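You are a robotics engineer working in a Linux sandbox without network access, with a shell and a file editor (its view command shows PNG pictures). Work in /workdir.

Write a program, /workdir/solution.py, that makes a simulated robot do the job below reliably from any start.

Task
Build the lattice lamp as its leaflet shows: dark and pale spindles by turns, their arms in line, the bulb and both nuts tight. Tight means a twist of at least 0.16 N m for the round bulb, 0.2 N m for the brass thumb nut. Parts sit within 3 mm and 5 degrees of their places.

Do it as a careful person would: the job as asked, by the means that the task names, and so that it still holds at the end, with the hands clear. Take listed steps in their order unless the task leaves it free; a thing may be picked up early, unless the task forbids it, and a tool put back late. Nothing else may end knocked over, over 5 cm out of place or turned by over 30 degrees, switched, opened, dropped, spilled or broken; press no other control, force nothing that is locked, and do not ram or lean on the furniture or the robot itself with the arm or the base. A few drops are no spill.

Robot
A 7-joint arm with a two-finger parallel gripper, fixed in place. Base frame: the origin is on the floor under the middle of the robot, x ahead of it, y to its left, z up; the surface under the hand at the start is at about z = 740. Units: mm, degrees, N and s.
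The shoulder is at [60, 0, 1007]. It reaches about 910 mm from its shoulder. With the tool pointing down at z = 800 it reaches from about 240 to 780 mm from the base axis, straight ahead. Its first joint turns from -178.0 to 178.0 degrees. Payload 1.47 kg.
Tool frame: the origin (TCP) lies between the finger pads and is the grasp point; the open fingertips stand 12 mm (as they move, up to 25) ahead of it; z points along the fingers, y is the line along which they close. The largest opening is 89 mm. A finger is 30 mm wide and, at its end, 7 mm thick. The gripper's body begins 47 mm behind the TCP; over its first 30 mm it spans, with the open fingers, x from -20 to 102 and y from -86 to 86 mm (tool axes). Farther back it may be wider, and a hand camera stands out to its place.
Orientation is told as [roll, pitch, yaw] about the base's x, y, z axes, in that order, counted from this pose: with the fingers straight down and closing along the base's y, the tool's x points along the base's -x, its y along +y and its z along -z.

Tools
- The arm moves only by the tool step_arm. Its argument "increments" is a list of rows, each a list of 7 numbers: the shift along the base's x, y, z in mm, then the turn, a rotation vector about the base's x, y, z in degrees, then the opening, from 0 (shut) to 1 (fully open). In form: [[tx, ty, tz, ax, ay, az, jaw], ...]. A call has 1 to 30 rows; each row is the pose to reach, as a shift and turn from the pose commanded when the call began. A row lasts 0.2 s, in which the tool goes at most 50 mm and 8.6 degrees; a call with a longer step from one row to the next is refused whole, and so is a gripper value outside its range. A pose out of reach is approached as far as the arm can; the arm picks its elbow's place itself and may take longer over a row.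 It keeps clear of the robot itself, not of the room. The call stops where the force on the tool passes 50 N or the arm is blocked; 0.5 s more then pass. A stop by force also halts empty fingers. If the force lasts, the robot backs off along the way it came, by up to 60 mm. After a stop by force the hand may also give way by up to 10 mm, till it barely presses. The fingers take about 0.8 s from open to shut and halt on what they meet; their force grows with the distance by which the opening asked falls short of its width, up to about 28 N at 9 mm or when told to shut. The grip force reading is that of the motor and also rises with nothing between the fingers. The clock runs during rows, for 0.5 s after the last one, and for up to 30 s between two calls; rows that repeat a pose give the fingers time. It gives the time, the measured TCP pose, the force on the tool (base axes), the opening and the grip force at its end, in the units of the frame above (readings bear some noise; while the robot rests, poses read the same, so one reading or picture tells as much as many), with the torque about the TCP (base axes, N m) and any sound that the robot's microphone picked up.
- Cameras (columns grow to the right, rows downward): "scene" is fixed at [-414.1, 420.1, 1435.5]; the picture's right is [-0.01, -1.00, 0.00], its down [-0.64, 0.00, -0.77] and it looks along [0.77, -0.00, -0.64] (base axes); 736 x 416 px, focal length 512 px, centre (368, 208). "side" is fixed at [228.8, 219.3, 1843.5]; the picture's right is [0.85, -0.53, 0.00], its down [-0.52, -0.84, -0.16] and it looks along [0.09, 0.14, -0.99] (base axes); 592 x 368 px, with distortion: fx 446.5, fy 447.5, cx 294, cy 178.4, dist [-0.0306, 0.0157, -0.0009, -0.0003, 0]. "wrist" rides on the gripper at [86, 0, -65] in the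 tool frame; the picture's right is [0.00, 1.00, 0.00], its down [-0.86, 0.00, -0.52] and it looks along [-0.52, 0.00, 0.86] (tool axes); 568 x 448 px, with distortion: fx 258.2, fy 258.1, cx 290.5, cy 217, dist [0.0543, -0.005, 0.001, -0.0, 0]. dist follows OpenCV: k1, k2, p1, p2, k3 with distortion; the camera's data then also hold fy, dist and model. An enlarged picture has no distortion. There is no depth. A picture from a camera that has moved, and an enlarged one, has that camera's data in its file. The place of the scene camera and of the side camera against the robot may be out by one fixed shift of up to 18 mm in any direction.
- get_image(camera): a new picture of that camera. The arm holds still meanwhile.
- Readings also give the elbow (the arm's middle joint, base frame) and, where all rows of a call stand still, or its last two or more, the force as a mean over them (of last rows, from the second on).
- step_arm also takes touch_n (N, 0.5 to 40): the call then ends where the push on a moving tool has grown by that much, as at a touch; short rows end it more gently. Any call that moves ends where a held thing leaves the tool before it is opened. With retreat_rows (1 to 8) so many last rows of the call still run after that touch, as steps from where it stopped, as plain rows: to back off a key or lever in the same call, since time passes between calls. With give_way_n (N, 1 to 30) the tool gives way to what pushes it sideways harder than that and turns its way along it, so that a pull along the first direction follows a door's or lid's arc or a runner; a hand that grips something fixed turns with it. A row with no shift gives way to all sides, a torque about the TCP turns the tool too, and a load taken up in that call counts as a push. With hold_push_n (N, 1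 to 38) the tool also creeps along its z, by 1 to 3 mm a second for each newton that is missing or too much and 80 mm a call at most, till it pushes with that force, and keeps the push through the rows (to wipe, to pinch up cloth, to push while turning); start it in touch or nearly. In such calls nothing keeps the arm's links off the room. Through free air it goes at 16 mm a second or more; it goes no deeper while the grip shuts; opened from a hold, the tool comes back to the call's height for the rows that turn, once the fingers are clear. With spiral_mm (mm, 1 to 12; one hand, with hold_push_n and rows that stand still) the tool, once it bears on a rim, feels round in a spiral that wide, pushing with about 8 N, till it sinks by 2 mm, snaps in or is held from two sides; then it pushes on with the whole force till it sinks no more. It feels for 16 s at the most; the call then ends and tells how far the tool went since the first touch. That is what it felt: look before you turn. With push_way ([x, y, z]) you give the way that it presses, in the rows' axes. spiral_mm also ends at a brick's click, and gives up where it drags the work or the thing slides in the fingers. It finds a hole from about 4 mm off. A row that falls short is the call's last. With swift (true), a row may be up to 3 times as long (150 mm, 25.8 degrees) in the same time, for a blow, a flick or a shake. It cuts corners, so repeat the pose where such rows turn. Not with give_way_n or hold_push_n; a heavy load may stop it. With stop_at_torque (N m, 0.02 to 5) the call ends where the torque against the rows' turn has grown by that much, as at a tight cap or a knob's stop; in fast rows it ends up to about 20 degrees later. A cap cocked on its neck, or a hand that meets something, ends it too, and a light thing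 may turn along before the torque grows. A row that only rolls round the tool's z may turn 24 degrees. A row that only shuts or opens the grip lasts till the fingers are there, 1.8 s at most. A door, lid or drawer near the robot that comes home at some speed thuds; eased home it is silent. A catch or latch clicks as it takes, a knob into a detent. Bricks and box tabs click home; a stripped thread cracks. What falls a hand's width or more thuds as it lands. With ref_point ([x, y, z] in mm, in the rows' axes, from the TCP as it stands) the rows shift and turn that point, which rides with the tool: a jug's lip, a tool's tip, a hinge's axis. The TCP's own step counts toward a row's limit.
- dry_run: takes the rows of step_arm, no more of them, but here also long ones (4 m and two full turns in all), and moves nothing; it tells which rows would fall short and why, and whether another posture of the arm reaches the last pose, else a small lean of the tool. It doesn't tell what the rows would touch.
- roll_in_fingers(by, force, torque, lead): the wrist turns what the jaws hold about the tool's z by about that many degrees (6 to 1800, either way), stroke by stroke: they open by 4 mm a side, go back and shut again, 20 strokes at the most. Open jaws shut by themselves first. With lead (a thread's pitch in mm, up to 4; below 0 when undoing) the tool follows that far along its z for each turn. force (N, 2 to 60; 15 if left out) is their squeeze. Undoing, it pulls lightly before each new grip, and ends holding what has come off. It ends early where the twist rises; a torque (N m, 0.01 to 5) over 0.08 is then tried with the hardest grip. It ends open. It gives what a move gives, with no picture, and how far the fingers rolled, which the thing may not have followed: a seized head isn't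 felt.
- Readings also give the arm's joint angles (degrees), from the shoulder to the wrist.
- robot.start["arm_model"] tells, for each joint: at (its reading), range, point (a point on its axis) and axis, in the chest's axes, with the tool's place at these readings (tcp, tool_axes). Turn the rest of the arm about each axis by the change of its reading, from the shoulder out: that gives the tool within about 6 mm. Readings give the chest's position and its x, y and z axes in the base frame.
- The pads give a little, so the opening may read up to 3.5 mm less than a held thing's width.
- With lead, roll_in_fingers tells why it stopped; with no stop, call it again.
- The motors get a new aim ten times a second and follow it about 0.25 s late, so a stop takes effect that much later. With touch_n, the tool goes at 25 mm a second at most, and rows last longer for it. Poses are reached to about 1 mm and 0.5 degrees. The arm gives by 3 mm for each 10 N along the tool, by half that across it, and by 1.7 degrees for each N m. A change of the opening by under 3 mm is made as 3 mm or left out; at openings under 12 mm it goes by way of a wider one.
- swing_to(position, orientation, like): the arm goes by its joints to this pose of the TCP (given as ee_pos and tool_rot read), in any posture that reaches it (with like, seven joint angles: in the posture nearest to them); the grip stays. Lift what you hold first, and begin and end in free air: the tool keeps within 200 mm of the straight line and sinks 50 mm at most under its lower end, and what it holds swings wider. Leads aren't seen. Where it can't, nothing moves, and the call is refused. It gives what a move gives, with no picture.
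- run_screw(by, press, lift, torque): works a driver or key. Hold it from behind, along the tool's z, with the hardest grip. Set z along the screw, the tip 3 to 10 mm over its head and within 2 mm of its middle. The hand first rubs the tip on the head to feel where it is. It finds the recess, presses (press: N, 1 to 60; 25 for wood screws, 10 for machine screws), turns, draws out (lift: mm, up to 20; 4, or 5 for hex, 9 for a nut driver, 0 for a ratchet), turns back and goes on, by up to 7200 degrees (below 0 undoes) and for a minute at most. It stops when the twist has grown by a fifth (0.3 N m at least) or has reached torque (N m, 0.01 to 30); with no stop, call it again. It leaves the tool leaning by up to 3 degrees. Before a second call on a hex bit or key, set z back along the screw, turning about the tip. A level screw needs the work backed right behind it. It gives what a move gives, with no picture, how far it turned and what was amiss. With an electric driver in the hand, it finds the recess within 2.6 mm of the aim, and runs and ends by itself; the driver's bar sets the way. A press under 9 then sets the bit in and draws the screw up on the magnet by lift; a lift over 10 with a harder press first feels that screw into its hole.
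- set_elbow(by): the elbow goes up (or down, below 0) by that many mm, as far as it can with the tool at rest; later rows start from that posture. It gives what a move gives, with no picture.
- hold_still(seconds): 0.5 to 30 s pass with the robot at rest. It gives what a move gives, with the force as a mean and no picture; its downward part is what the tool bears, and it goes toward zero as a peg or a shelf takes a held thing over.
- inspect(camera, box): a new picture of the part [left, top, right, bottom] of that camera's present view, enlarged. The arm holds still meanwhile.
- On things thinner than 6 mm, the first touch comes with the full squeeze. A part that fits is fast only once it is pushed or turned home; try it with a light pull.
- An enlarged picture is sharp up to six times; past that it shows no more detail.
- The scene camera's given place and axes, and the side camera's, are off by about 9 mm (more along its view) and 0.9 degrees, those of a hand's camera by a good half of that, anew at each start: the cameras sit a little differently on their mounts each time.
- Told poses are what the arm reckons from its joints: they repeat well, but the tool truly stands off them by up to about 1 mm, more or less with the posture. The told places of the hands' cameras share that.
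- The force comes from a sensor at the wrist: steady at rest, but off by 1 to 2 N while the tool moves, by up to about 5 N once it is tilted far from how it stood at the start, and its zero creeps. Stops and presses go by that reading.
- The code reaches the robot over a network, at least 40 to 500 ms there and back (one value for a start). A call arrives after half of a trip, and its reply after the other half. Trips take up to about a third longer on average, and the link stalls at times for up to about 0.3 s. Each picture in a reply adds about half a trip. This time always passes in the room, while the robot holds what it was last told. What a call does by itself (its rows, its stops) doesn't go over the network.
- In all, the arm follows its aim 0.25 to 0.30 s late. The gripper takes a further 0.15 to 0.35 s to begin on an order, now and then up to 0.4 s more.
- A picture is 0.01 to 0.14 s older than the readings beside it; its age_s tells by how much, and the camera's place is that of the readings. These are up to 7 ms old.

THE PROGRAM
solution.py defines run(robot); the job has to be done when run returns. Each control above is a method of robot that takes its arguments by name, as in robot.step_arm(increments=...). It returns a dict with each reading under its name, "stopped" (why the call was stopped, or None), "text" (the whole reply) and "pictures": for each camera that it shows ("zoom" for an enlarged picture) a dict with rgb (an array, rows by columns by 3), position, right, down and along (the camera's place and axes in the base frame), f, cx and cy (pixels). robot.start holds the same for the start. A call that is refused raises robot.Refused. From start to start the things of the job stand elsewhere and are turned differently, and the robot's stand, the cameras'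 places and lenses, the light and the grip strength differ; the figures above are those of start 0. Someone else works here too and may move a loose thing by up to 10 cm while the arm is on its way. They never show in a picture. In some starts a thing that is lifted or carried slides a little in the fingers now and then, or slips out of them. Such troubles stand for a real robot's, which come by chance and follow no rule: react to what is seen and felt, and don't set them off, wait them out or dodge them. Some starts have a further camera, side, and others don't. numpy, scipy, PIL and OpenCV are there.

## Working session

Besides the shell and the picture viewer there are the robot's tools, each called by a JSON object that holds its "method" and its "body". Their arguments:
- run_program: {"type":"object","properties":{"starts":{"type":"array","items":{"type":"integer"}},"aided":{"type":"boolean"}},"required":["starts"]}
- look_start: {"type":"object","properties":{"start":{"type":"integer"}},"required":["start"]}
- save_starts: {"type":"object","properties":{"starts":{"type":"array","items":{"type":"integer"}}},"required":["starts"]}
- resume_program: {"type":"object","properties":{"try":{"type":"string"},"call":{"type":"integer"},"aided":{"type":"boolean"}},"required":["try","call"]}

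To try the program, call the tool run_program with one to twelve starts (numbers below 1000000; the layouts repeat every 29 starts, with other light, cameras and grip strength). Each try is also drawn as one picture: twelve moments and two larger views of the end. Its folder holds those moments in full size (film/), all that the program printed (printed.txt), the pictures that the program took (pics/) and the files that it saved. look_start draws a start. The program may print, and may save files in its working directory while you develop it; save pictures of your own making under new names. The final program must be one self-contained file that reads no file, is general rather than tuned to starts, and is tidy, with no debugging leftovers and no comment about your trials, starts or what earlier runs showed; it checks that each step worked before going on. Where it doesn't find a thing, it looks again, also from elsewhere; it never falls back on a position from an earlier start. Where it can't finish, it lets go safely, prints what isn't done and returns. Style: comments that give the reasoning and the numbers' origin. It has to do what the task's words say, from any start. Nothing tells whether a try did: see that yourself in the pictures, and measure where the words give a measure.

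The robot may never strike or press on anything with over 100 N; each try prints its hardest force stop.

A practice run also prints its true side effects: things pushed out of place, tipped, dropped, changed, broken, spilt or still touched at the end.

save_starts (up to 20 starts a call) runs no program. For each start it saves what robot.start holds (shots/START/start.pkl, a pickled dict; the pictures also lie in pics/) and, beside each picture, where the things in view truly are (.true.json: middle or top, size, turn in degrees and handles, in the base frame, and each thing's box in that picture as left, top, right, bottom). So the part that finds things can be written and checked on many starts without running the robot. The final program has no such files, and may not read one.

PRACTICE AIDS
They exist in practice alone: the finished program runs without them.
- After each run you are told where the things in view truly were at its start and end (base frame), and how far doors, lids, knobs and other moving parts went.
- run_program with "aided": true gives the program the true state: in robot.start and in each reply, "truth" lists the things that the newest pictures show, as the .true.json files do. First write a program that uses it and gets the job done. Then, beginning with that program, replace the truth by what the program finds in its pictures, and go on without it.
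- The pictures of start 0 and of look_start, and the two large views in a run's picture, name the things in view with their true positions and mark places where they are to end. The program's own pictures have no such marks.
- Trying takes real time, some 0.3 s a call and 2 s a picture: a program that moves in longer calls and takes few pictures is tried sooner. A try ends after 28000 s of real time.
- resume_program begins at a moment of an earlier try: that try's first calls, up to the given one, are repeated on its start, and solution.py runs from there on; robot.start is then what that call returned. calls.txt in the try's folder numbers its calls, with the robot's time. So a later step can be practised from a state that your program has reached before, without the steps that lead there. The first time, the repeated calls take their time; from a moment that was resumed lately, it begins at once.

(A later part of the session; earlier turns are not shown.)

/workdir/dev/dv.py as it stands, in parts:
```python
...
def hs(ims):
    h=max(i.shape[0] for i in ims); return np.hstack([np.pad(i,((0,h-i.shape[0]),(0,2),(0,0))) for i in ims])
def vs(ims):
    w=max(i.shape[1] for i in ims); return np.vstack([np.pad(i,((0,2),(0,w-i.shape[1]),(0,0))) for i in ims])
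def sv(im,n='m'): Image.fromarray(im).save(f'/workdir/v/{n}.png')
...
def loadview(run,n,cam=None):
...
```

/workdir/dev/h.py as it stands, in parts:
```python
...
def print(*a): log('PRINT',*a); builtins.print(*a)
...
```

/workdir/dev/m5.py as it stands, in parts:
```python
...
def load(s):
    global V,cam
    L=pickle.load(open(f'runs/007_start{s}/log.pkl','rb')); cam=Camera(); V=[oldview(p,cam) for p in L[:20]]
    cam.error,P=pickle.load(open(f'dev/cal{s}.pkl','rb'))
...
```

```bash
cd /workdir; python3 - <<'E'
exec(open('dev/dv.py').read())
ims=[]
for n in (1249,1268,1279):
    v=loadview('044_start12',n); ims.append((255*(v.rgb/255.)**.7).astype('uint8'))
    print(n,[(q['name'][-12:],q['centre'],q['tilt'],q['yaw']) for q in v.d['truth'] if q['centre'][2]>800 or 'spindle' in q['name']])
s=np.array(Image.open('runs/044_start12/v/1279s.jpg')) if glob.glob('runs/044_start12/v/1279s.jpg') else np.array(Image.open('runs/044_start12/v/1280s.jpg'))
sv(vs([hs(ims[:2]),hs([ims[2],s])]))
E
sed -n '1268,1284p' runs/044_start12/calls.txt | cut -c1-200; grep -n -i "sound\|thud" runs/044_start12/log.txt | head
```

```text
1249 [(' lamp plinth', [488.0, -106.0, 845.0], 0, -90.0), ('dark spindle', [445.0, -106.0, 813.0], 0, -91.0), ('dark spindle', [445.0, -177.0, 813.0], 0, -90.0), ('dark spindle', [446.0, -34.0, 813.0], 0, 90.0), ('dark spindle', [623.0, 169.0, 780.0], 0, 1.0), ('dark spindle', [446.0, -141.0, 895.0], 180, -90.0), ('pale spindle', [445.0, -142.0, 813.0], 0, 89.0), ('pale spindle', [445.0, -177.0, 895.0], 0, 90.0), ('pale spindle', [554.0, 150.0, 791.0], 180, 0.0), ('pale spindle', [446.0, -69.0, 813.0], 0, 89.0), ('pale spindle', [446.0, -33.0, 895.0], 0, -90.0), ('bored post', [445.0, -209.0, 813.0], 0, 148.0), ('bored post', [446.0, -2.0, 895.0], 0, -159.0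), ('bored post', [445.0, -208.0, 895.0], 0, -69.0), ('bored post', [446.0, -2.0, 813.0], 0, 51.0), ('middle rail', [446.0, -105.0, 854.0], 0, -90.0)]
1268 [(' lamp plinth', [488.0, -106.0, 845.0], 0, -90.0), ('dark spindle', [445.0, -106.0, 813.0], 0, -91.0), ('dark spindle', [445.0, -177.0, 813.0], 0, -90.0), ('dark spindle', [446.0, -34.0, 813.0], 0, 90.0), ('dark spindle', [623.0, 169.0, 780.0], 0, 1.0), ('dark spindle', [446.0, -141.0, 895.0], 180, -90.0), ('pale spindle', [445.0, -142.0, 813.0], 0, 89.0), ('pale spindle', [445.0, -177.0, 895.0], 0, 90.0), ('pale spindle', [447.0, -105.0, 931.0], 179, -90.0), ('pale spindle', [446.0, -69.0, 813.0], 0, 89.0), ('pale spindle', [446.0, -33.0, 895.0], 0, -90.0), ('bored post', [445.0, -209.0, 813.0], 0, 148.0), ('bored post', [446.0, -2.0, 895.0], 0, -159.0), ('bored post', [445.0, -208.0, 895.0], 0, -69.0), ('bored post', [446.0, -2.0, 813.0], 0, 51.0), ('middle rail', [446.0, -105.0, 854.0], 0, -90.0)]
1279 [(' lamp plinth', [488.0, -106.0, 845.0], 0, -90.0), ('dark spindle', [445.0, -105.0, 813.0], 0, -60.0), ('dark spindle', [445.0, -177.0, 813.0], 0, -105.0), ('dark spindle', [446.0, -33.0, 813.0], 0, 91.0), ('dark spindle', [623.0, 169.0, 780.0], 0, 1.0), ('dark spindle', [510.0, -176.0, 778.0], 101, -58.0), ('pale spindle', [445.0, -141.0, 813.0], 0, 92.0), ('pale spindle', [629.0, -145.0, 9.0], 90, 94.0), ('pale spindle', [445.0, -99.0, 896.0], 170, -121.0), ('pale spindle', [445.0, -69.0, 813.0], 0, 88.0), ('pale spindle', [523.0, -74.0, 773.0], 90, 68.0), ('bored post', [445.0, -209.0, 813.0], 0, 150.0), ('bored post', [446.0, -2.0, 895.0], 0, -131.0), ('bored post', [445.0, -208.0, 895.0], 0, -52.0), ('bored post', [446.0, -2.0, 813.0], 0, 57.0), ('middle rail', [445.0, -105.0, 854.0], 0, -90.0)]
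1268 2505.7 s inspect
1269 2507.5 s step_arm
1270 2509.3 s step_arm
1271 2511.4 s step_arm
1272 2512.5 s step_arm
1273 2513.5 s step_arm
1274 2515.4 s step_arm
1275 2517.3 s step_arm
1276 2518.8 s step_arm
1277 2520.3 s step_arm
1278 2521.6 s hold_still
1279 2521.8 s inspect
1280 2523.4 s inspect
1281 2525.2 s step_arm
1282 2526.3 s step_arm
1283 2528.1 s step_arm
1284 2531.8 s step_arm
```

View /workdir/v/m.png

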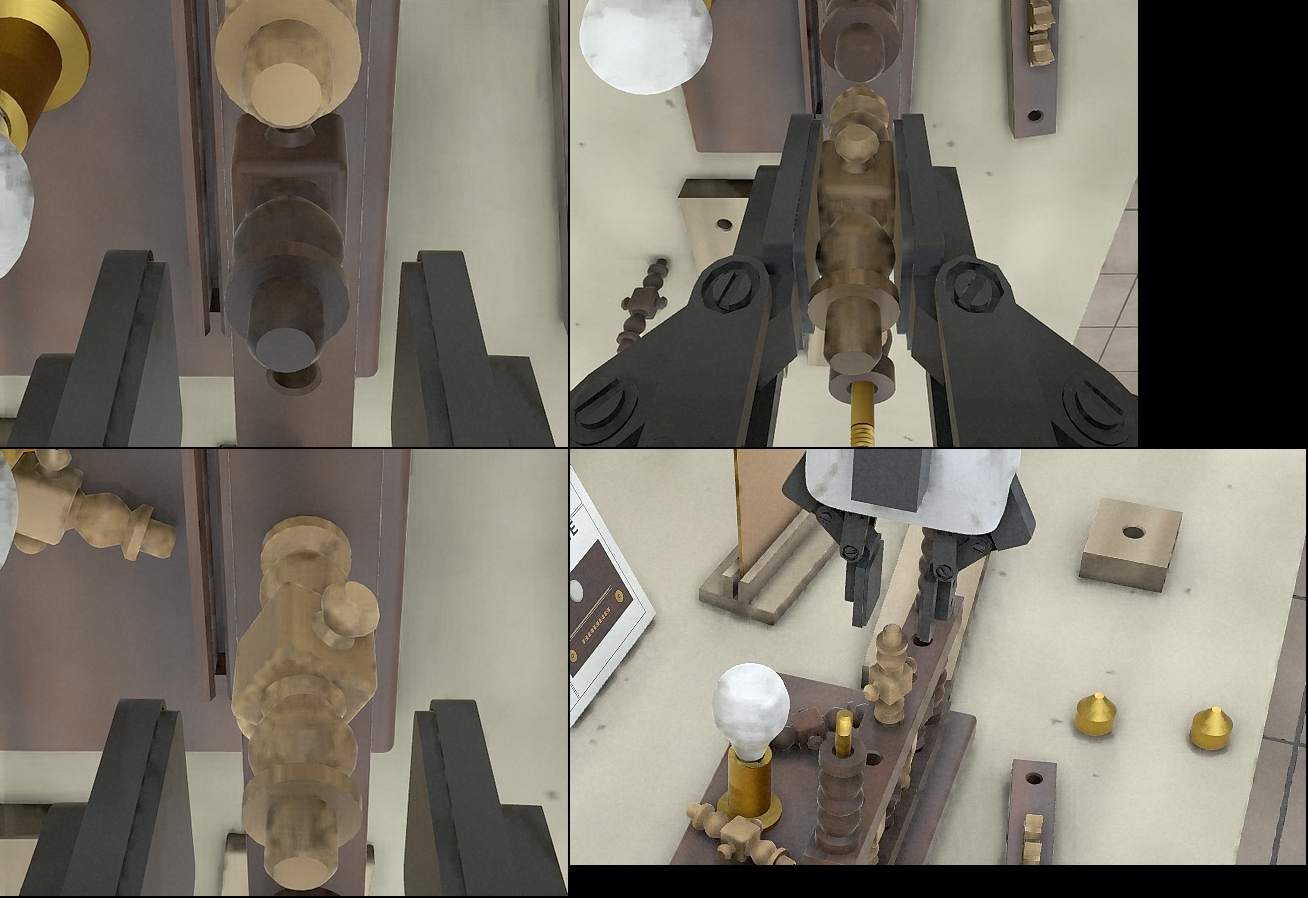

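```bash
cd /workdir; for d in runs/03[0-9]_* runs/04*; do [ -f $d/log.txt ] || continue; p=$(grep "PUSHED FLAT" $d/log.txt | awk '{printf "%s%s:%s ", substr($3,1,1),$5,$6}' | cut -c1-110); j=$(grep -E "^judge .*spindle.* False" $d/log.txt | grep -E "TRUE" | awk '{print}' | grep -v -E "TRUE \[-?[0-2]\.[0-9], -?[0-2]\.[0-9], -?[0-2]\.[0-9]\] tilt [0-2] " | wc -l); dr=$(grep -c "DROPPED" $d/log.txt); sl=$(grep -c "slipped out" $d/log.txt); echo "$(basename $d) inj $dr slips $sl badjudge $j pushes $p"; done
```

```text
030_start3 inj 0 slips 0 badjudge 2 pushes 
030_start5 inj 0 slips 0 badjudge 0 pushes 
030_start6 inj 0 slips 0 badjudge 0 pushes 
030_start7 inj 0 slips 0 badjudge 0 pushes 
031_start11 inj 0 slips 0 badjudge 0 pushes l5: u4: l5: u4: l5: u4: 
031_start12 inj 0 slips 3 badjudge 0 pushes 
031_start5 inj 0 slips 0 badjudge 0 pushes 
031_start9 inj 0 slips 0 badjudge 0 pushes 
032_start11 inj 0 slips 0 badjudge 0 pushes 
033_start13 inj 0 slips 0 badjudge 0 pushes 
033_start15 inj 0 slips 0 badjudge 0 pushes 
033_start16 inj 0 slips 0 badjudge 0 pushes 
033_start17 inj 0 slips 0 badjudge 0 pushes 
034_start13 inj 0 slips 1 badjudge 0 pushes l3:8.1 l3:9.4 l3:8.3 
034_start15 inj 0 slips 0 badjudge 0 pushes 
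034_start16 inj 0 slips 1 badjudge 0 pushes 
034_start17 inj 0 slips 0 badjudge 0 pushes l3:-13.8 u2:-3.4 l2:-31.2 u1:-3.5 l3:-4.3 u2:7.4 l2:-14.5 u1:9.5 u2:-13.7 l2:11.6 u1:-4.3 u2:10.3 u1:8.7 l3:4.
035_start13 inj 0 slips 0 badjudge 0 pushes 
035_start15 inj 0 slips 0 badjudge 0 pushes 
036_start38 inj 0 slips 0 badjudge 0 pushes l2:29.4 u3:10.0 l2:15.9 u3:4.5 l2:5.5 
036_start40 inj 0 slips 1 badjudge 0 pushes u2:-16.9 l2:10.6 u2:-17.2 u2:-16.7 u2:-16.5 u2:-16.3 u2:-15.7 u2:-7.7 
036_start45 inj 0 slips 1 badjudge 0 pushes l3:14.1 u4:-4.1 l2:3.5 l3:3.8 
036_start47 inj 0 slips 0 badjudge 0 pushes u4:25.1 l2:-14.3 u4:18.9 l2:-5.5 u4:12.6 
037_start32 inj 0 slips 0 badjudge 0 pushes 
037_start34 inj 0 slips 0 badjudge 0 pushes 
037_start36 inj 0 slips 0 badjudge 0 pushes u4:-3.9 
037_start37 inj 0 slips 0 badjudge 0 pushes 
037_start58 inj 0 slips 0 badjudge 0 pushes 
038_start20 inj 0 slips 0 badjudge 0 pushes 
038_start21 inj 0 slips 0 badjudge 0 pushes 
038_start22 inj 0 slips 0 badjudge 0 pushes u3:-7.5 u5:8.1 u1:-12.6 u3:-6.6 u1:-3.7 
038_start23 inj 0 slips 0 badjudge 0 pushes 
038_start24 inj 0 slips 1 badjudge 0 pushes 
039_start20 inj 0 slips 0 badjudge 0 pushes 
040_start25 inj 0 slips 0 badjudge 0 pushes 
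040_start26 inj 0 slips 0 badjudge 0 pushes l5:-3.4 
040_start27 inj 0 slips 0 badjudge 0 pushes 
040_start28 inj 0 slips 0 badjudge 0 pushes 
040_start60 inj 0 slips 0 badjudge 0 pushes 
041_start27 inj 0 slips 0 badjudge 0 pushes 
042_start1 inj 3 slips 3 badjudge 4 pushes 
042_start10 inj 2 slips 2 badjudge 0 pushes 
042_start14 inj 1 slips 1 badjudge 0 pushes 
042_start4 inj 1 slips 1 badjudge 0 pushes 
042_start6 inj 3 slips 4 badjudge 2 pushes 
043_start1 inj 5 slips 5 badjudge 5 pushes 
043_start10 inj 5 slips 8 badjudge 2 pushes 
043_start14 inj 4 slips 4 badjudge 3 pushes 
043_start2 inj 3 slips 3 badjudge 6 pushes 
043_start4 inj 3 slips 3 badjudge 0 pushes 
043_start6 inj 5 slips 7 badjudge 1 pushes 
044_start12 inj 3 slips 3 badjudge 11 pushes 
044_start16 inj 4 slips 4 badjudge 0 pushes 
044_start3 inj 4 slips 4 badjudge 2 pushes 
044_start5 inj 3 slips 3 badjudge 0 pushes 
044_start9 inj 4 slips 4 badjudge 4 pushes l3:3.4 l1:6.1 l5:-13.7 l4:-79.5 l1:4.1 l4:-79.0 l5:-4.6 l4:-78.7 l4:-81.3 l4:-82.5 l4:-78.0 l4:-80.3 l4:-80.0 
```

```bash
cd /workdir; cat src/20_models.py; grep -v '^  #' runs/044_start5/log.txt | sed -n '/upper spindle 3: the part was laid/,/DROPPED dark/p' | cut -c1-420 | head -50
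```

```text
# ---------------------------------------------------------------------------
# The kit and the hand, as measured in enlarged pictures.  A thing's origin is the middle of
# its foot, with z up as it stands and x along its length.
# ---------------------------------------------------------------------------
TABLE = 740.
ROW, PITCH, ROD_X, ROD_TOP = -42.5, 36., 103., 210.     # the lattice, in the plinth's frame
BAR_TOP, POST_LENGTH, TENON = 42., 62., 9.
SLOT_Y, SLOT_FLOOR, SLOT_TOP, STAND_FLOOR = -14.5, 24., 40.6, 12.
SOCKET_Y, SOCKET_TOP, HOLDER_FLOOR, BULB_WAIST = 40., 72.5, 5.4, 56.6
RACK_HOLES, PEGS = (-96, -48, 0, 48, 96), (-87, -29, 29, 87)


def mirrored(half, middle):
    return [(r, middle - z) for r, z in half[::-1]] + [(r, middle + z) for r, z in half]


def block(length, width, low, high, colour, x=0., y=0.):
    return Box((x - length / 2, x + length / 2), (y - width / 2, y + width / 2), (low, high), colour=colour)


def spindle(colour):
    half = [(6.65, 7.6), (4.8, 11.2), (7.6, 16.35), (8.1, 19.25), (6.25, 22.6), (4.1, 26.3), (8.4, 27.8), (8.4, 31),
            (4.95, 31), (4.95, 38.2), (3.75, 40)]
    arm = [(3.75, 8.75), (3.3, 11.1), (4.9, 13.7), (4.9, 15), (2.9, 17.4)]
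    return Shape(Lathe(mirrored(half, 40), colour=colour), block(17.5, 17.5, 32.4, 47.6, colour),
                 *[Lathe(arm, shift(z=40) @ turn('y', side), colour) for side in (90, -90)])


def rail(height, *more):
    return Shape(block(240, 28, 0, height, 'dark'), *[Rim(5.4, shift(x, 0, height)) for x in (ROD_X, -ROD_X)], *more)


SHAPES = {
    'plinth': Shape(
        block(269, 144.4, 0, 22, 'dark'), block(240, 28, 22, BAR_TOP, 'dark', y=ROW),
        *[block(196.4, 3.7, 22, SLOT_TOP, 'dark', y=SLOT_Y + side) for side in (5.1, -5.1)],
        *[Rim(5.5, shift(k * PITCH, ROW, BAR_TOP)) for k in range(-2, 3)],
        *[Lathe([(3.8, BAR_TOP), (3.8, ROD_TOP - 2), (2.7, ROD_TOP)], shift(x, ROW), 'brass') for x in (ROD_X, -ROD_X)],
        Lathe([(19.9, 22), (19.9, 24), (12.9, 30), (12.9, SOCKET_TOP)], shift(0, SOCKET_Y), 'brass'),
        Rim(8.6, shift(0, SOCKET_Y, SOCKET_TOP))),
    'dark spindle': spindle('dark'),
    'pale spindle': spindle('pale'),
    'post': Shape(
        Lathe(mirrored([(11.95, 1), (11.25, 3.1), (9.5, 5.05), (10.55, 8.5), (11.6, 13), (10.3, 17.45), (9, 20.95),
                        (11.9, 24), (11.9, 31)], 31), colour='dark'),
        Rim(5.5, shift(z=62)), Rim(5.5, turn('x', 180))),
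    'nut': Shape(Lathe([(11.6, 0), (13, 1.5), (13, 13.6), (3, 24.7)], colour='brass')),
    'middle rail': rail(20, *[Rim(6, shift(k * PITCH, 0, 20)) for k in range(-2, 3)]),
    'top rail': rail(16, *[block(length, 10.3, low, high, 'pale', x=24 * k) for k in range(-2, 3)
                           for length, low, high in ((22, 16, 22.6), (14, 22.6, 29), (5, 29, 35))]),
    'bulb': Shape(Lathe([(2.8, 0), (5.3, 2), (6.1, 4), (6.8, 4), (6.8, 19), (8.25, 19), (13.6, 33), (21.1, 45.2),
                         (22.8, BULB_WAIST), (18.9, 68.4), (8.3, 76.8)], colour='white')),
    'panel': Shape(block(179.6, 3, 0, 149.5, 'amber')),
    'stand': Shape(block(200, 60, 0, STAND_FLOOR, 'beech'), *[block(200, 7, STAND_FLOOR, 34, 'beech', y=y) for y in (7, -7)]),
    'holder': Shape(block(70, 60, 0, 21, 'beech'), Rim(7.4, shift(z=21))),
    'rack': Shape(block(250, 60, 0, 20, 'beech'), *[Rim(5.5, shift(x, 0, 20)) for x in RACK_HOLES]),
    'pegs': Shape(block(230, 59, 0, 12, 'beech'), *[Lathe([(3, 12), (3, 30)], shift(x), 'beech') for x in PEGS]),
    'leaflet': Shape(Box((-210, 210), (0, 3), (0, 297), turn('x', -28), 'white')),
}
PARTS = {'top rail': 1, 'middle rail': 1, 'panel': 1, 'bulb': 1, 'nut': 2, 'post': 4, 'dark spindle': 5, 'pale spindle': 5}
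KIT = {'leaflet': 1, 'rack': 2, 'pegs': 1, 'holder': 1, **PARTS}


def fingertip(opening):
    """How far the tips stand ahead of the TCP: they swing on 55 mm links."""
    return np.sqrt(55. ** 2 - (opening / 2 - 9.) ** 2) - 30.


def finger_boxes(opening, grown=0.):
    """Blade, its backing, its hinge and the slanting outer link of both fingers."""
    face, tip = opening / 2, fingertip(opening)
    sizes = [(16, 0, 7, 0, 41), (9, 7, 14, 9, 41), (15, 4, 19, 39, 72), (9, 19, 28, 46, 75),
             (9, 28, 39, 53, 85), (9, 39, 44, 57 + opening / 9, 90), (9, 44, 56 - opening / 8, 58 + opening / 4, 90)]
    return [Box((-x - grown, x + grown), sorted((side * (face + inner - grown / 2), side * (face + outer + grown))),
                (tip - back - grown, tip - front + grown))
            for x, inner, outer, front, back in sizes for side in (1, -1)]


def finger_outline(opening):
    """The straight stretches of the fingers' outline, as (x, out from the pad, back from the tip)."""
    ends = [((17.15, 6.65, 3), (17.15, 6.65, 11)), ((15.3, 2.5, .85), (15.3, 6.5, .85)),
            ((-13.95, 0, 5), (-13.95, 0, 35)), ((-11, 0, 1), (11, 0, 1)), ((7.5, 10.5, 10.35), (7.5, 13, 10.35))]
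    return Lines([[(x, side * (opening / 2 + y), fingertip(opening) - z) for x, y, z in pair]
                  for pair in ends for side in (1, -1)])


HAND_BODY = [
    Box((-25, 31), (-52, 52), (-84, -47)), Box((-32, 35), (-51, 51), (-120, -84)),
    Box((-38, 38), (-54, 50), (-185, -120)), Box((-58, -30), (-18, 18), (-121, -81)),
    Box((-14, 14), (-15, 15), (-33, -5), shift(86, 0, -65) @ turn('y', -31)),       # the camera
    Box((-75, -10), (-7, 7), (-30, -14), shift(86, 0, -65) @ turn('y', -31)),       # its stalk
]


@functools.lru_cache(None)
def finger_screen(opening):
    """What of the hand may hide things from its camera."""
    return Shape(*finger_boxes(opening, 1.2), HAND_BODY[0])
PRINT upper spindle 3: the part was laid in the open and is looked for anew
CHECKPOINT 652 RECOVER upper spindle 3 t 1141.0
TRUTH [('spindle', [63.0, 563.0, 749.0], 90)]
recognise 10s missing {} gone []
+ pale spindle 0.31/-0.63 [63.0, 563.0, 749.0] lean 90 TRUE [-0.1, 0.3, 0.3] tilt 90 vs 90.0 yaw -0.4
  rejected [('pale spindle', 0.02, [74.0, 778.0, 780.0]), ('pale spindle', 0.0, [43.0, 569.0, 780.0]), ('pale spindle', 0.0, [63.0, 559.0, 780.0])]
CHECKPOINT 673 BUILD upper spindle 3 t 1173.9
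plan upper spindle 3 cost 9.7 tilt -60 final False take [88.7, 552.4, 770.9, -179.5, 30.0, -21.3] put [368.4, 551.9, 818.5, 180.0, -60.0, -30.0] 0.2s
look 678 pale spindle 0.86/568 [0.3, -0.3, -0.0, -0.4, 0.2, -0.0] TRUE [-0.4, 0.6, 0.4] tilt 90 vs 90.0 yaw -0.4
plan upper spindle 3 cost 7.3 tilt -60 final False take [89.1, 552.3, 770.8, 179.9, 30.0, -21.6] put [368.4, 551.9, 818.5, 180.0, -60.0, -30.0] 0.2s
take 682 0.82/1002 [0.3, -0.1, 0.3, 0.0, 0.0, 0.0] TRUE [-0.7, 0.7, 50.1] tilt 90 vs 89.9 yaw -0.4 w 17.9
in hand 691 0.83/333 0.83/333 0.85/345 0.84/347 0.83/333 [0.0, 0.0, 0.0, 0.0, 0.0, -0.0]  TRUE [0.3, -0.1, -0.9] tilt 1 vs 0.3 yaw 0.1
refit rack 0.83/71 [-0.1, 0.4, 0.0, -0.0, -0.0, 0.0]
lowered [0.6, -0.6, 0.5] calls 4
plan upper spindle 3 cost 0.4 tilt 0 final True take [387.5, 541.2, 805.9, 180.0, 0.0, 60.0] put [517.0, 287.7, 909.1, 180.0, -0.0, -37.3] 0.1s
look 704 pale spindle 0.84/466 [0.7, 0.5, -0.3, -0.1, 0.0, -0.2] TRUE [-0.2, -0.8, 0.4] tilt 0 vs 0.1 yaw 0.1
plan upper spindle 3 cost -2.2 tilt 0 final True take [388.2, 541.8, 805.6, 180.0, 0.1, 59.9] put [517.0, 287.7, 909.1, -180.0, 0.0, 142.7] 0.0s
take 708 0.80/1050 [-0.0, 0.0, 0.3, -0.1, 0.0, -0.0] TRUE [-0.2, -0.9, 50.1] tilt 0 vs 0.2 yaw 0.1 w 17.9
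in hand 718 0.71/482 0.71/482 0.75/520 0.75/519 0.71/482 [0.0, 0.0, 0.0, -0.0, 0.0, 0.0]  TRUE [0.9, -0.8, 0.0] tilt 0 vs 0.1 yaw 0.4
refit middle rail 0.56/78 [0.1, 0.3, 0.0, -0.0, -0.0, 0.0]
lowered [0.1, 0.5, 0.4] calls 4
judge 727 upper spindle 3 False 0.81/501 [-1.5, 1.3, 2.4, -0.3, -0.3, -0.0] TRUE [2.5, -1.3, -1.5] tilt 0 vs 0.4 yaw 0.4
PRINT upper spindle 3: the part is not seen to sit right
CHECKPOINT 727 RECOVER upper spindle 3 t 1260.5
TRUTH [(' plinth', [543.0, 321.0, 845.0], 0), ('spindle', [546.0, 266.0, 895.0], 0), ('spindle', [575.0, 244.0, 813.0], 0), ('spindle', [460.0, 331.0, 813.0], 0), ('spindle', [517.0, 287.0, 813.0], 0), ('spindle', [546.0, 266.0, 813.0], 0), ('spindle', [518.0, 288.0, 895.0], 0), ('spindle', [488.0, 309.0, 813.0], 0), ('spindle', [574.0, 245.0, 895.0], 0), ('spindle', [460.0, 332.0, 895.0], 0), ('ed post', [435.0, 350
refit plinth 0.68/2680 [0.7, -0.5, 0.2, 0.0, 0.0, -0.0]
judge 744 upper spindle 4 True 0.59/908 [-0.4, -0.1, -0.0, 0.2, 0.0, -0.5] TRUE [0.1, 0.4, 0.8] tilt 0 vs 0.2 yaw -0.1
judge 744 upper spindle 1 True 0.65/936 [-0.7, 0.2, 0.1, 0.1, 0.0, 0.8] TRUE [0.2, 0.7, 0.6] tilt 0 vs 0.1 yaw -0.5
judge 744 upper spindle 5 True 0.64/844 [-0.3, 0.2, 0.0, 0.0, 0.1, -0.1] TRUE [-0.7, 1.0, 0.7] tilt 0 vs 0.2 yaw 0.4
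judge 744 upper right post True 0.66/690 [0.3, -0.1, 0.2, -0.0, 0.3, -0.0] TRUE [-0.3, 0.1, 0.5] tilt 0 vs 0.4
judge 744 upper left post True 0.65/673 [0.0, 0.1, 0.3, 0.1, 0.0, 0.0] TRUE [0.0, 0.2, 0.4] tilt 0 vs 0.1
judge 744 upper spindle 3 True 0.64/880 [-0.1, -0.1, 0.0, 0.2, 0.3, -0.1] TRUE [0.3, 0.6, 0.7] tilt 0 vs 0.3 yaw 0.5
recognise 0s missing {} gone []
  rejected []
CHECKPOINT 767 BUILD upper spindle 2 t 1331.2
plan upper spindle 2 cost 1.7 tilt -20 final True take [427.7, 650.8, 794.1, 180.0, -20.0, 119.9] put [485.1, 312.4, 908.4, 180.0, -20.0, -37.3] 0.0s
look 773 dark spindle 0.86/420 [-0.5, 0.6, 0.0, -0.0, -0.0, 1.7] TRUE [0.4, -0.9, -0.0] tilt 0 vs 0.0 yaw 0.5
plan upper spindle 2 cost -0.9 tilt -20 final True take [427.3, 651.5, 794.1, 180.0, -20.0, 121.5] put [493.2, 306.2, 908.4, -180.0, -20.0, 142.6] 0.0s
take 777 0.81/898 [0.1, -0.0, -0.3, -0.0, -0.0, 0.3] TRUE [0.3, 0.1, 50.3] tilt 0 vs 0.0 yaw 0.2 w 17.9
PRINT DROPPED dark spindle [426.9, 651.3, 894.7]
```

```bash
cd /workdir; cat > dev/t51.py <<'E'
# jolts: changes of placed parts between successive pictures (aided runs)
import glob,pickle,sys,os,numpy as np
for run in sorted(glob.glob('runs/0[2-4][0-9]_start*')):
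    if not os.path.isdir(run+'/v') or int(run[5:8])<29: continue
    ns=sorted(int(os.path.basename(f)[:-4]) for f in glob.glob(run+'/v/*.pkl') if not f.endswith('s.pkl'))
    prev={};flips=set();out=[];P=None
    for n in ns:
        try: tr=pickle.load(open(f'{run}/v/{n}.pkl','rb'))['truth']
        except Exception: continue
        if not tr: break
        for q in tr:
            if 'plinth' in q['name']: P=np.array(q['centre']); yaw=np.radians(q['yaw'])
        if P is None: continue
        ch=[]
        for q in tr:
            d=np.array(q['centre'])-P; x=d[0]*np.cos(yaw)+d[1]*np.sin(yaw); y=-d[0]*np.sin(yaw)+d[1]*np.cos(yaw); z=q['centre'][2]
            if abs(y+42.5)<3 and min(abs(z-813),abs(z-895))<2 and ('spindle' in q['name'] or 'post' in q['name']):
                key=('l' if z<850 else 'u')+('P' if 'post' in q['name'] else 's')+str(round(x/36)+3)
                if q['tilt']>90 and 'spindle' in q['name']: flips.add(key)
                if key in prev:
                    dy=(q['yaw']-prev[key][0]+180)%360-180
                    if abs(dy)>6 and 'spindle' in q['name']: ch.append((key,int(dy),prev[key][1]))
                prev[key]=(q['yaw'],n)
        if ch: out.append((n,ch))
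    if prev: print(run[5:],'flipped',sorted(flips),out[:6])
E
timeout 550 python3 dev/t51.py
```

```text
029_start0 flipped [] []
029_start19 flipped [] [(677, [('us4', -9, 653), ('ls5', -7, 653)])]
029_start4 flipped [] []
029_start8 flipped ['us2'] []
030_start3 flipped ['ls5'] []
030_start6 flipped [] []
030_start7 flipped [] []
031_start11 flipped [] [(612, [('ls5', 26, 597)]), (751, [('ls5', -11, 730)])]
031_start12 flipped [] []
031_start5 flipped [] []
031_start9 flipped [] []
033_start13 flipped [] []
033_start15 flipped [] []
033_start16 flipped [] []
033_start17 flipped [] []
034_start13 flipped [] [(844, [('us2', -11, 825), ('ls3', 8, 825)])]
034_start15 flipped [] []
034_start16 flipped [] []
034_start17 flipped [] [(765, [('ls3', -13, 747), ('ls2', -31, 747)]), (804, [('us2', 9, 775), ('ls3', 11, 775), ('us1', 12, 775), ('ls2', 17, 775)]), (844, [('us2', -18, 814), ('ls3', 7, 814), ('us1', -13, 814), ('ls2', 25, 814)]), (880, [('us2', 22, 854), ('us1', 12, 854), ('ls2', -14, 854)]), (908, [('us1', -18, 890)]), (942, [('us2', -12, 918), ('us1', 22, 918)])]
036_start38 flipped [] [(780, [('us3', 10, 762), ('ls2', 29, 762)]), (808, [('ls2', -14, 790)]), (837, [('ls2', -10, 818)])]
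036_start40 flipped [] [(1009, [('us2', -16, 991), ('ls2', 10, 991)]), (1040, [('ls2', -9, 1021)]), (1231, [('us2', 8, 1219)])]
036_start45 flipped [] [(825, [('ls3', 15, 804)]), (866, [('ls3', -11, 835)])]
036_start47 flipped [] [(829, [('us4', 26, 812), ('ls2', -14, 812)]), (857, [('us4', -8, 840), ('ls2', 10, 840)]), (911, [('us4', -14, 898)])]
042_start1 flipped [] [(668, [('ls4', 7, 658)]), (867, [('us4', 17, 658)])]
042_start10 flipped [] []
042_start4 flipped [] []
042_start6 flipped [] []
043_start1 flipped ['us1', 'us2', 'us4'] [(680, [('ls1', 8, 669), ('ls5', 12, 669)])]
043_start10 flipped [] []
043_start14 flipped [] []
043_start2 flipped [] []
043_start4 flipped ['us3'] []
043_start6 flipped ['us2', 'us3'] []
044_start12 flipped ['us3', 'us4', 'us5'] [(1279, [('ls3', 31, 1268), ('ls5', -15, 1268)]), (3012, [('us4', -180, 1268)])]
044_start16 flipped [] []
044_start3 flipped [] []
044_start5 flipped [] []
044_start9 flipped ['us2', 'us3'] [(664, [('ls5', -12, 648), ('ls4', -80, 648)]), (1415, [('ls5', 10, 1381)])]
```

```bash
cd /workdir; grep -B22 -A12 "out of reach" runs/044_start16/log.txt | cut -c1-220 | head -60; echo; grep -B32 "upper spindle 3: the part was laid" runs/044_start5/log.txt | grep -v '^  #' | cut -c1-220; echo; grep -B8 "held thing left" runs/044_start12/log.txt | cut -c1-200 | tail -12
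```

```text
  #608 3x[0,0,35,0,0,0,0.3] -> [460.7,-81.5,878.9] F[0,0.7,0.3] T[-0.09,0.01,0] w26.9  
judge 610 lower spindle 2 True 0.84/377 [-0.1, -0.8, 1.6, 0.5, 0.2, 0.6] TRUE [-0.8, 1.3, -0.8] tilt 0 vs 0.6 yaw 0.2
  #611 6x[-0.1,0.3,200.9,-0,0.1,0.2,0.3] -> [460.2,-80.9,1079.9] F[-0.3,0.3,-0.1] T[-0.02,-0.04,0] w26.9  
  #612 1x[0,0,0,0,0,0,1] -> [460.5,-81,1080.1] F[-0.2,0.6,0.1] T[-0.07,-0.03,-0.02] w88.7  
  #613 12x[100.4,-36.8,-50.7,3,3.2,87.5,1] -> [561.8,-118,1029.1] F[-0.1,0.4,0.2] T[-0.04,-0.01,0] w88.7 j[-41,12,32,93,-7,80,-8] 
  #616 13x[-98,99.7,0.1,-0,0.1,90,1] -> [463.1,-18.1,1028.8] F[-0.3,0.6,0.5] T[-0.06,-0.04,0] w88.7 j[-36,-18,31,122,5,72,-98] 
  #617 set_elbow{'by': 200} -> [463.2,-18.2,1028.8] F[-0.6,0.7,0.4] T[-0.09,-0.08,0] w88.7  
  #620 20x[-50.1,-78.5,0.3,3.5,-6.5,-145.7,1] -> [413.2,-96.4,1029] F[-0.4,1,0.2] T[-0.12,-0.06,-0.01] w88.7 j[-64,-32,39,129,20,76,22] 
  #621 15x[-46.5,-45.4,0.2,6.3,-1,-109.2,1] -> [366.5,-142.2,1030.2] F[-0.2,0.6,0] T[-0.07,-0.04,-0.02] w88.7 j[-89,-48,44,133,35,85,106] 
judge 623 lower spindle 2 True 0.64/651 [0.2, 0.3, 0.0, -0.0, 0.2, 0.7] TRUE [-1.1, 0.1, 0.8] tilt 0 vs 0.0 yaw 0.1
judge 623 lower spindle 3 True 0.61/652 [0.3, 0.2, -0.1, 0.0, 0.0, -0.2] TRUE [-0.6, 0.3, 0.9] tilt 0 vs 0.1 yaw -0.1
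judge 623 lower spindle 4 True 0.65/650 [-0.0, -0.3, 0.0, 0.0, 0.1, 0.4] TRUE [-0.7, -0.3, 0.8] tilt 0 vs 0.0 yaw -0.7
judge 623 lower spindle 1 True 0.60/608 [0.0, 0.3, -0.2, 0.1, 0.1, 0.4] TRUE [-0.5, 0.2, 1.0] tilt 0 vs 0.2 yaw -0.7
judge 623 lower spindle 5 True 0.61/646 [0.1, -0.4, -0.2, -0.0, 0.2, 1.6] TRUE [-0.2, -0.2, 1.0] tilt 0 vs 0.1 yaw -1.9
judge 623 lower right post True 0.73/538 [-0.4, -0.1, 0.4, 0.1, 0.2, -0.0] TRUE [-1.0, 0.4, 0.4] tilt 0 vs 0.2
judge 623 lower left post True 0.70/586 [-0.3, -0.1, 0.3, -0.2, 0.1, -0.0] TRUE [0.1, -0.5, 0.5] tilt 0 vs 0.2
CHECKPOINT 623 BUILD middle rail t 1179.2
plan middle rail cost 1.6 tilt -15 final True take [304.9, 163.0, 770.9, 180.0, -15.0, -88.7] put [462.5, -126.0, 874.2, -179.9, -15.0, -87.8] 0.1s
  #624 1x[0,0,0,0,0,0,0.5] -> [366.7,-142.2,1030.3] F[-0.4,0.6,0] T[-0.07,-0.06,-0.02] w41.1  
  #625 11x[-61.7,305.1,0.6,-16.4,12.2,75.6,0.5] -> [304.2,163.1,1030.4] F[-0.7,1,0.4] T[-0.11,-0.08,0.02] w41.1 j[-62,-90,48,127,45,117,63] 
  #626 6x[0,0,-199.4,0,-0,-0,0.5] -> [305.4,162.1,886.4] F[-0.7,1.3,1.1] T[-0.14,-0.08,0.01] w41.1  
  #627 set_elbow{'by': 200} -> [305.4,162.2,886.7] F[-0.5,1.2,1.1] T[-0.13,-0.06,0] w41.1  
PRINT middle rail: the pose is out of reach
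CHECKPOINT 627 RECOVER middle rail t 1192.5
TRUTH [('ed post', [393.0, 233.0, 751.0], 90), ('ed post', [458.0, -15.0, 813.0], 0), ('le rail', [304.0, 171.0, 750.0], 0)]
  #629 6x[0,0,193.3,0,0,0,0.5] -> [304.7,162.5,1080.1] F[-0.6,1,0.8] T[-0.09,-0.09,0] w41.1  
  #630 set_elbow{'by': 200} -> [304.6,162.7,1079.6] F[-0.5,0.9,0.6] T[-0.09,-0.08,0] w41.1  
  #631 1x[0,0,0.4,0,0,0,0.5] -> [304.6,162.7,1079.6] F[-0.5,1.1,0.8] T[-0.12,-0.07,-0.01] w41.1  
  #632 1x[0,0,0,0,0,0,1] -> [304.6,162.6,1080.2] F[-0.4,1.1,0.8] T[-0.12,-0.07,-0.01] w88.4  
  #633 20x[25.8,85.5,-98.9,3.9,26.1,146.8,1] -> [331,248.4,980.9] F[-0.5,0.6,0.6] T[-0.06,-0.08,0.01] w88.4 j[-62,-88,56,124,62,116,-74] 
  #634 2x[1.4,9.2,-9.9,1.2,1.4,14.8,1] -> [332.1,257,971.2] F[-0.5,0.6,0.4] T[-0.07,-0.08,-0.01] w88.4  
  #637 14x[-105.9,-25.2,-3.4,-7.5,18,98.9,1] -> [245.6,239.5,968.9] F[-0.3,1.1,0.6] T[-0.11,-0.04,0.01] w88.7 j[-60,-109,46,128,58,135,-175] 
  #638 3x[-19.5,-7.5,-1.1,-2.2,4.7,19.1,1] -> [245.7,239.6,968.9] F[-0.5,1.1,0.6] T[-0.11,-0.06,0.01] w88.7  
  #641 20x[60.9,-95.9,-0.3,-14.7,-19.6,-147.3,1] -> [306.3,143.2,968.4] F[-0.7,0.5,0.3] T[-0.05,-0.1,0.02] w88.4 j[-80,-100,50,130,55,134,-48] 
  #642 16x[18.1,-84.4,-0.3,-21.5,5,-117.3,1] -> [324.9,59.1,967.6] F[-0.9,0.2,-0.2] T[0,-0.12,-0.04] w88.4 j[-102,-98,50,132,54,139,49] 

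lowered [0.1, 0.0, 0.5] calls 4
judge 630 upper spindle 4 True 0.72/412 [-0.3, -0.1, 0.0, -0.0, 0.0, -0.4] TRUE [-0.3, 0.2, 0.9] tilt 0 vs 0.1 yaw -0.3
CHECKPOINT 630 BUILD upper spindle 3 t 1099.6
plan upper spindle 3 cost 0.6 tilt -75 final False take [667.9, 94.6, 789.5, -172.0, -5.7, 21.3] put ROUGH 0.1s
look 636 pale spindle 0.81/616 [0.6, 0.1, 0.5, -1.0, 0.0, -0.6] TRUE [-0.8, -0.2, 0.1] tilt 70 vs 69.8 yaw 1.0
plan upper spindle 3 cost -1.9 tilt -75 final False take [668.7, 94.9, 789.7, -172.9, -5.3, 20.8] put ROUGH 0.3s
take 640 0.78/1121 [-0.1, -0.0, -0.3, -0.2, -0.1, -0.1] TRUE [-0.7, -0.2, 49.4] tilt 70 vs 69.8 yaw 1.1 w 16.4
PRINT LAID DOWN [84.4, 552.7, 838.5, -173.0, -5.1, -8.8]
PRINT upper spindle 3: the part was laid in the open and is looked for anew

--
lowered [0.1, -0.5, 0.0] calls 4
  #1657 1x[0,0,0,0,0,0,0.3] -> [445.1,-175,910.6] F[-0.3,0.1,-0.4] T[-0.03,-0.02,0.01] w26.9  
  #1658 3x[0,0,15,0,0,0,0.3] -> [444.7,-174.9,923.7] F[-0.2,0.3,-0.7] T[-0.06,-0.01,0] w26.9  
  #1659 3x[0,0,35,0,0,0,0.3] -> [444.6,-175,958.4] F[0,0.2,-0.5] T[-0.05,0.02,-0.01] w26.9  
judge 1661 upper spindle 5 True 0.82/277 [-0.1, -0.8, 0.5, 0.6, -0.0, -0.5] TRUE [0.1, 1.3, -0.6] tilt 0 vs 0.6 yaw 0.7
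CHECKPOINT 1661 BUILD upper spindle 1 t 3462.7
plan upper spindle 1 STROKE cost 1.7 [527.5, -56.5, 804.9, -140.0, 0.0, 120.0] [42.0, 28.0, 0.0]
  #1662 1x[0,0,0,0,0,0,0] -> [444.7,-175.1,959.2] F[-0.3,0.3,1.9] T[-0.06,-0.01,0] w0.0  
  #1663 1x[-0.2,-0.4,20.8,-0,0,0,0] -> [444.9,-174.9,979.4] F[-0.1,0.3,-0.5] T[-0.08,0,0] w0.0  stopped in row 1: the held thing left the tool; the commanded pose is now the measured one
PRINT RAKED pale spindle [523.0, -74.0, 773.0] lean 90 by [42.0, 28.0, 0.0]
PRINT upper spindle 1: stopped in row 1: the held thing left the tool; the commanded pose is now the measured one
```

```bash
cd /workdir; cat src/50_arm.py
```

```text
# ---------------------------------------------------------------------------
# Moving the arm.
# ---------------------------------------------------------------------------
TOOL_DOWN = turn('y', 180.)     # the pose that told orientations are counted from
FULL_OPENING = 89.
SPAN = 646.     # from shoulder to wrist, with the elbow still bent by 10 degrees


class Arm:
    """The robot's controls in terms of tool poses."""

    def __init__(self, robot):
        self.robot = robot
        self.jaw, self.elbow_roll = 1., 0.
        self.note(robot.start)
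        self.aim, self.free_force = self.pose, np.zeros(3)
        model = robot.start['arm_model']
        self.shoulder = np.array(robot.start['chest position']) + model['point'][0]
        self.camera = Camera(robot.start['pictures']['wrist'], self.pose)

    def note(self, reply):
        self.reply = reply
        self.pose = shift(*reply['ee_pos'])
        self.pose[:3, :3] = Rotation.from_euler('xyz', reply['tool_rot'], degrees=True).as_matrix()
        self.pose = self.pose @ TOOL_DOWN
        self.opening = reply['gripper_width']
        self.force, self.torque = np.array(reply['wrist_force']), np.array(reply['ft_torque'])
        self.joints = np.array(reply['joint angles'])
        return reply['stopped']

    def rest(self):
        """Let the arm settle, which takes it longer than a call lasts, and read where it is.

        Rows count from the pose last commanded, which the joints' steps of 0.1 degrees miss by up to
        0.5 mm.  So that aim is kept track of, and drawn only part of the way to each reading."""
        self.note(self.robot.hold_still(seconds=.5))
        miss = untwist(inverse(self.aim) @ self.pose)
        if np.linalg.norm(self.force - self.free_force) < 4:
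            self.aim = self.aim @ twist(miss * (.4 if np.linalg.norm(miss[:3]) < 1.3 else .8))

    def view(self, picture):
        return View(picture, self.pose, self.opening, self.camera)

    def wide(self):
        self.rest()
        return self.view(self.robot.get_image(camera='wrist')['pictures']['wrist'])

    def zoom(self, points, margin=12.):
        """An enlarged picture of the points and so many mm around them."""
        self.rest()
        camera = self.camera
        local = apply(inverse(self.pose @ camera.mount @ camera.error), points)
        scale = camera.f / np.maximum(local[:, 2:], 20.)
        uv = camera.middle + scale * local[:, :2]
        low, high = np.clip([(uv - scale * margin).min(axis=0), (uv + scale * margin).max(axis=0)], 0, camera.size)
        size = camera.size * np.clip(((high - low) / camera.size).max(), .2, 1.)
        corner = np.clip((low + high - size) / 2, 0, camera.size - size)
        box = [int(v) for v in np.r_[corner, corner + size]]
        return self.view(self.robot.inspect(camera='wrist', box=box)['pictures']['zoom'])

    def posture(self, T):
        """Wrist point, forearm direction, distance from the shoulder, wrist bend and roll, elbow up.

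        From the arm's model: upper arm 298, forearm 351 with its axis 12.7 degrees off the line
        to the elbow, and a wrist that lies 247 behind the TCP and 76 beside the tool's axis."""
        z, x = T[..., :3, 2], T[..., :3, 0]
        wrist = knuckle = T[..., :3, 3] - 247 * z
        for _ in range(5):
            line = wrist - self.shoulder
            span = np.linalg.norm(line, axis=-1)
            corner = np.arccos(np.clip((span ** 2 + 351 ** 2 - 298 ** 2) / (2 * 351 * span), -1, 1))
            pitch = (np.arcsin(line[..., 2] / span) - corner - np.radians(12.7))[..., None]
            forearm = np.cos(pitch) * unit(line * [1, 1, 0]) + np.sin(pitch) * UP
            cos = (forearm * z).sum(axis=-1)
            outward = np.cross(z, unit(np.cross(UP, line)))
            across = forearm - cos[..., None] * z
            forward = (across * outward).sum(axis=-1)
            # As the wrist straightens and bends back, the arm keeps to the plane of shoulder and tool.
            beside = unit(across + np.maximum(.4 - forward, 0.)[..., None] * outward)
            wrist = knuckle - 76 * beside
        roll = np.arctan2((np.cross(beside, x) * z).sum(axis=-1), (beside * x).sum(axis=-1))
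        return wrist, forearm, span, np.degrees(np.arctan2(forward, cos)), np.degrees(roll)

    def strain(self, T):
        """A cost for each pose that grows toward the arm's limits and is endless beyond them."""
        wrist, forearm, span, bend, roll = self.posture(T)
        sideways = np.degrees(np.arcsin(np.clip((T[..., :3, 2] * unit(np.cross(UP, forearm))).sum(axis=-1), -1, 1)))
        near = np.minimum(*(np.linalg.norm((P - self.shoulder)[..., :2], axis=-1) for P in (wrist, T[..., :3, 3])))
        # Each limit with the stretch before it over which the cost rises to 1.
        limits = [(span, SPAN, 28.), (np.abs(roll), 181., 35.), (-bend, 10., 45.), (bend, 135., 20.),
                  (np.abs(sideways), 80., 45.), (-near, -170., 70.)]
        return sum(np.where(value < limit, np.maximum(1 - (limit - value) / stretch, 0.), np.inf)
                   for value, limit, stretch in limits)

    def polar(self, T):
        """A pose as bearing and distance from the first joint, height, the tool's lean (2) and its roll."""
        line = T[:3, 3] - self.shoulder
        R = turn('z', -bearing(line))[:3, :3] @ T[:3, :3]
        axis = np.cross(-UP, R[:, 2])
        lean = unit(axis) * angle_between(-UP, R[:, 2])
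        upright = Rotation.from_rotvec(-lean, degrees=True).as_matrix() @ R
        return np.array([bearing(line), np.hypot(*line[:2]), T[2, 3], lean[0], lean[1], -bearing(upright[:, 0])])

    def from_polar(self, v):
        lean = twist(np.r_[0, 0, 0, np.radians(v[3:5]), 0])
        return (shift(*self.shoulder[:2], v[2]) @ turn('z', v[0]) @ shift(v[1]) @ lean
                @ turn('z', -v[5]) @ turn('x', 180.))

    def arc(self, start, end, mm=42.):
        """Poses round the first joint; the roll takes the way that the last joint allows."""
        a, b = self.polar(start), self.polar(end)
        a[5] = self.joints[6] + wrap(a[5] - self.joints[6])
        roll = self.posture(end)[4]
        b[5] = roll + wrap(b[5] - roll)
        fine = [self.from_polar(a + t * (b - a)) for t in np.linspace(0, 1, 9)]
        count = 8 * max(self.steps(p, q, mm, 7.5) for p, q in zip(fine, fine[1:]))
        return [self.from_polar(a + t * (b - a)) for t in np.linspace(0, 1, int(count) + 2)[1:]]

    @staticmethod
    def steps(start, end, mm, degrees):
        change = untwist(inverse(start) @ end)
        return max(np.linalg.norm(change[:3]) / mm, np.degrees(np.linalg.norm(change[3:])) / degrees)

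    def line(self, start, end, mm=35.):
        count = int(self.steps(start, end, mm, min(7.5, mm / 3))) + 1
        spin = untwist(inverse(start) @ end) * [0, 0, 0, 1, 1, 1]
        return [shift(*t * (end[:3, 3] - start[:3, 3])) @ start @ twist(t * spin)
                for t in np.linspace(0, 1, count + 1)[1:]]

    def rows(self, poses, origin):
        return [[float(v) for v in np.r_[T[:3, 3] - origin[:3, 3],
                                         np.degrees(untwist(T @ inverse(origin))[3:]), self.jaw]] for T in poses]

    def command(self, control, **arguments):
        """Run one of the controls that choose their own way; tells why it stopped."""
        stopped = self.note(getattr(self.robot, control)(**arguments))
        self.aim = self.pose
        return stopped

    def follow(self, poses, **options):
        """Go through the poses; tells why the arm stopped, if it did."""
        while poses:
            behind = self.steps(self.aim, poses[0], 49., 8.4)       # in rows; more than one where the last call fell short
            if behind > 8:
                return 'the arm fell short of its way'
            if behind > 1:
                poses = self.line(self.aim, poses[0]) + poses[1:]
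            # A call's turn is kept under half a turn, where rotation vectors flip.
            count = 1
            while count < min(len(poses), 30) and self.steps(self.aim, poses[count], 1e9, 150.) < 1:
                count += 1
            stopped = self.note(self.robot.step_arm(increments=self.rows(poses[:count], self.aim), **options))
            lost = stopped or 'hold_push_n' in options or self.steps(poses[count - 1], self.pose, 10., 4.) > 1
            self.aim = self.pose if lost else poses[count - 1]
            if stopped:
                return stopped
            poses = poses[count:]
        return None

    def glide(self, target, mm=35., **options):
        return self.follow(self.line(self.aim, target, mm), **options)

    def raise_elbow(self):
        """The arm's model holds with the elbow on top; it drifts from there on long ways."""
        roll = self.joints[2]
        if 20 < abs(roll) < 160 and abs(roll - self.elbow_roll) > 15 and abs(self.joints[1]) > 12:
            self.command('set_elbow', by=200)
            self.elbow_roll = self.joints[2]

    def untwist_shoulder(self):
        """Swing to the same tool pose with the third joint back at its middle; needs free air."""
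        like = [bearing(self.pose[:3, 3] - self.shoulder), 0., 0., self.joints[3], 0., *self.joints[5:]]
        with contextlib.suppress(self.robot.Refused):       # then the arm works on as it is
            self.command('swing_to', position=self.reply['ee_pos'], orientation=self.reply['tool_rot'],
                         like=[float(angle) for angle in like])

    def set_opening(self, width):
        self.jaw = float(np.clip(width / FULL_OPENING, 0., 1.))
        return self.follow([self.aim])
```

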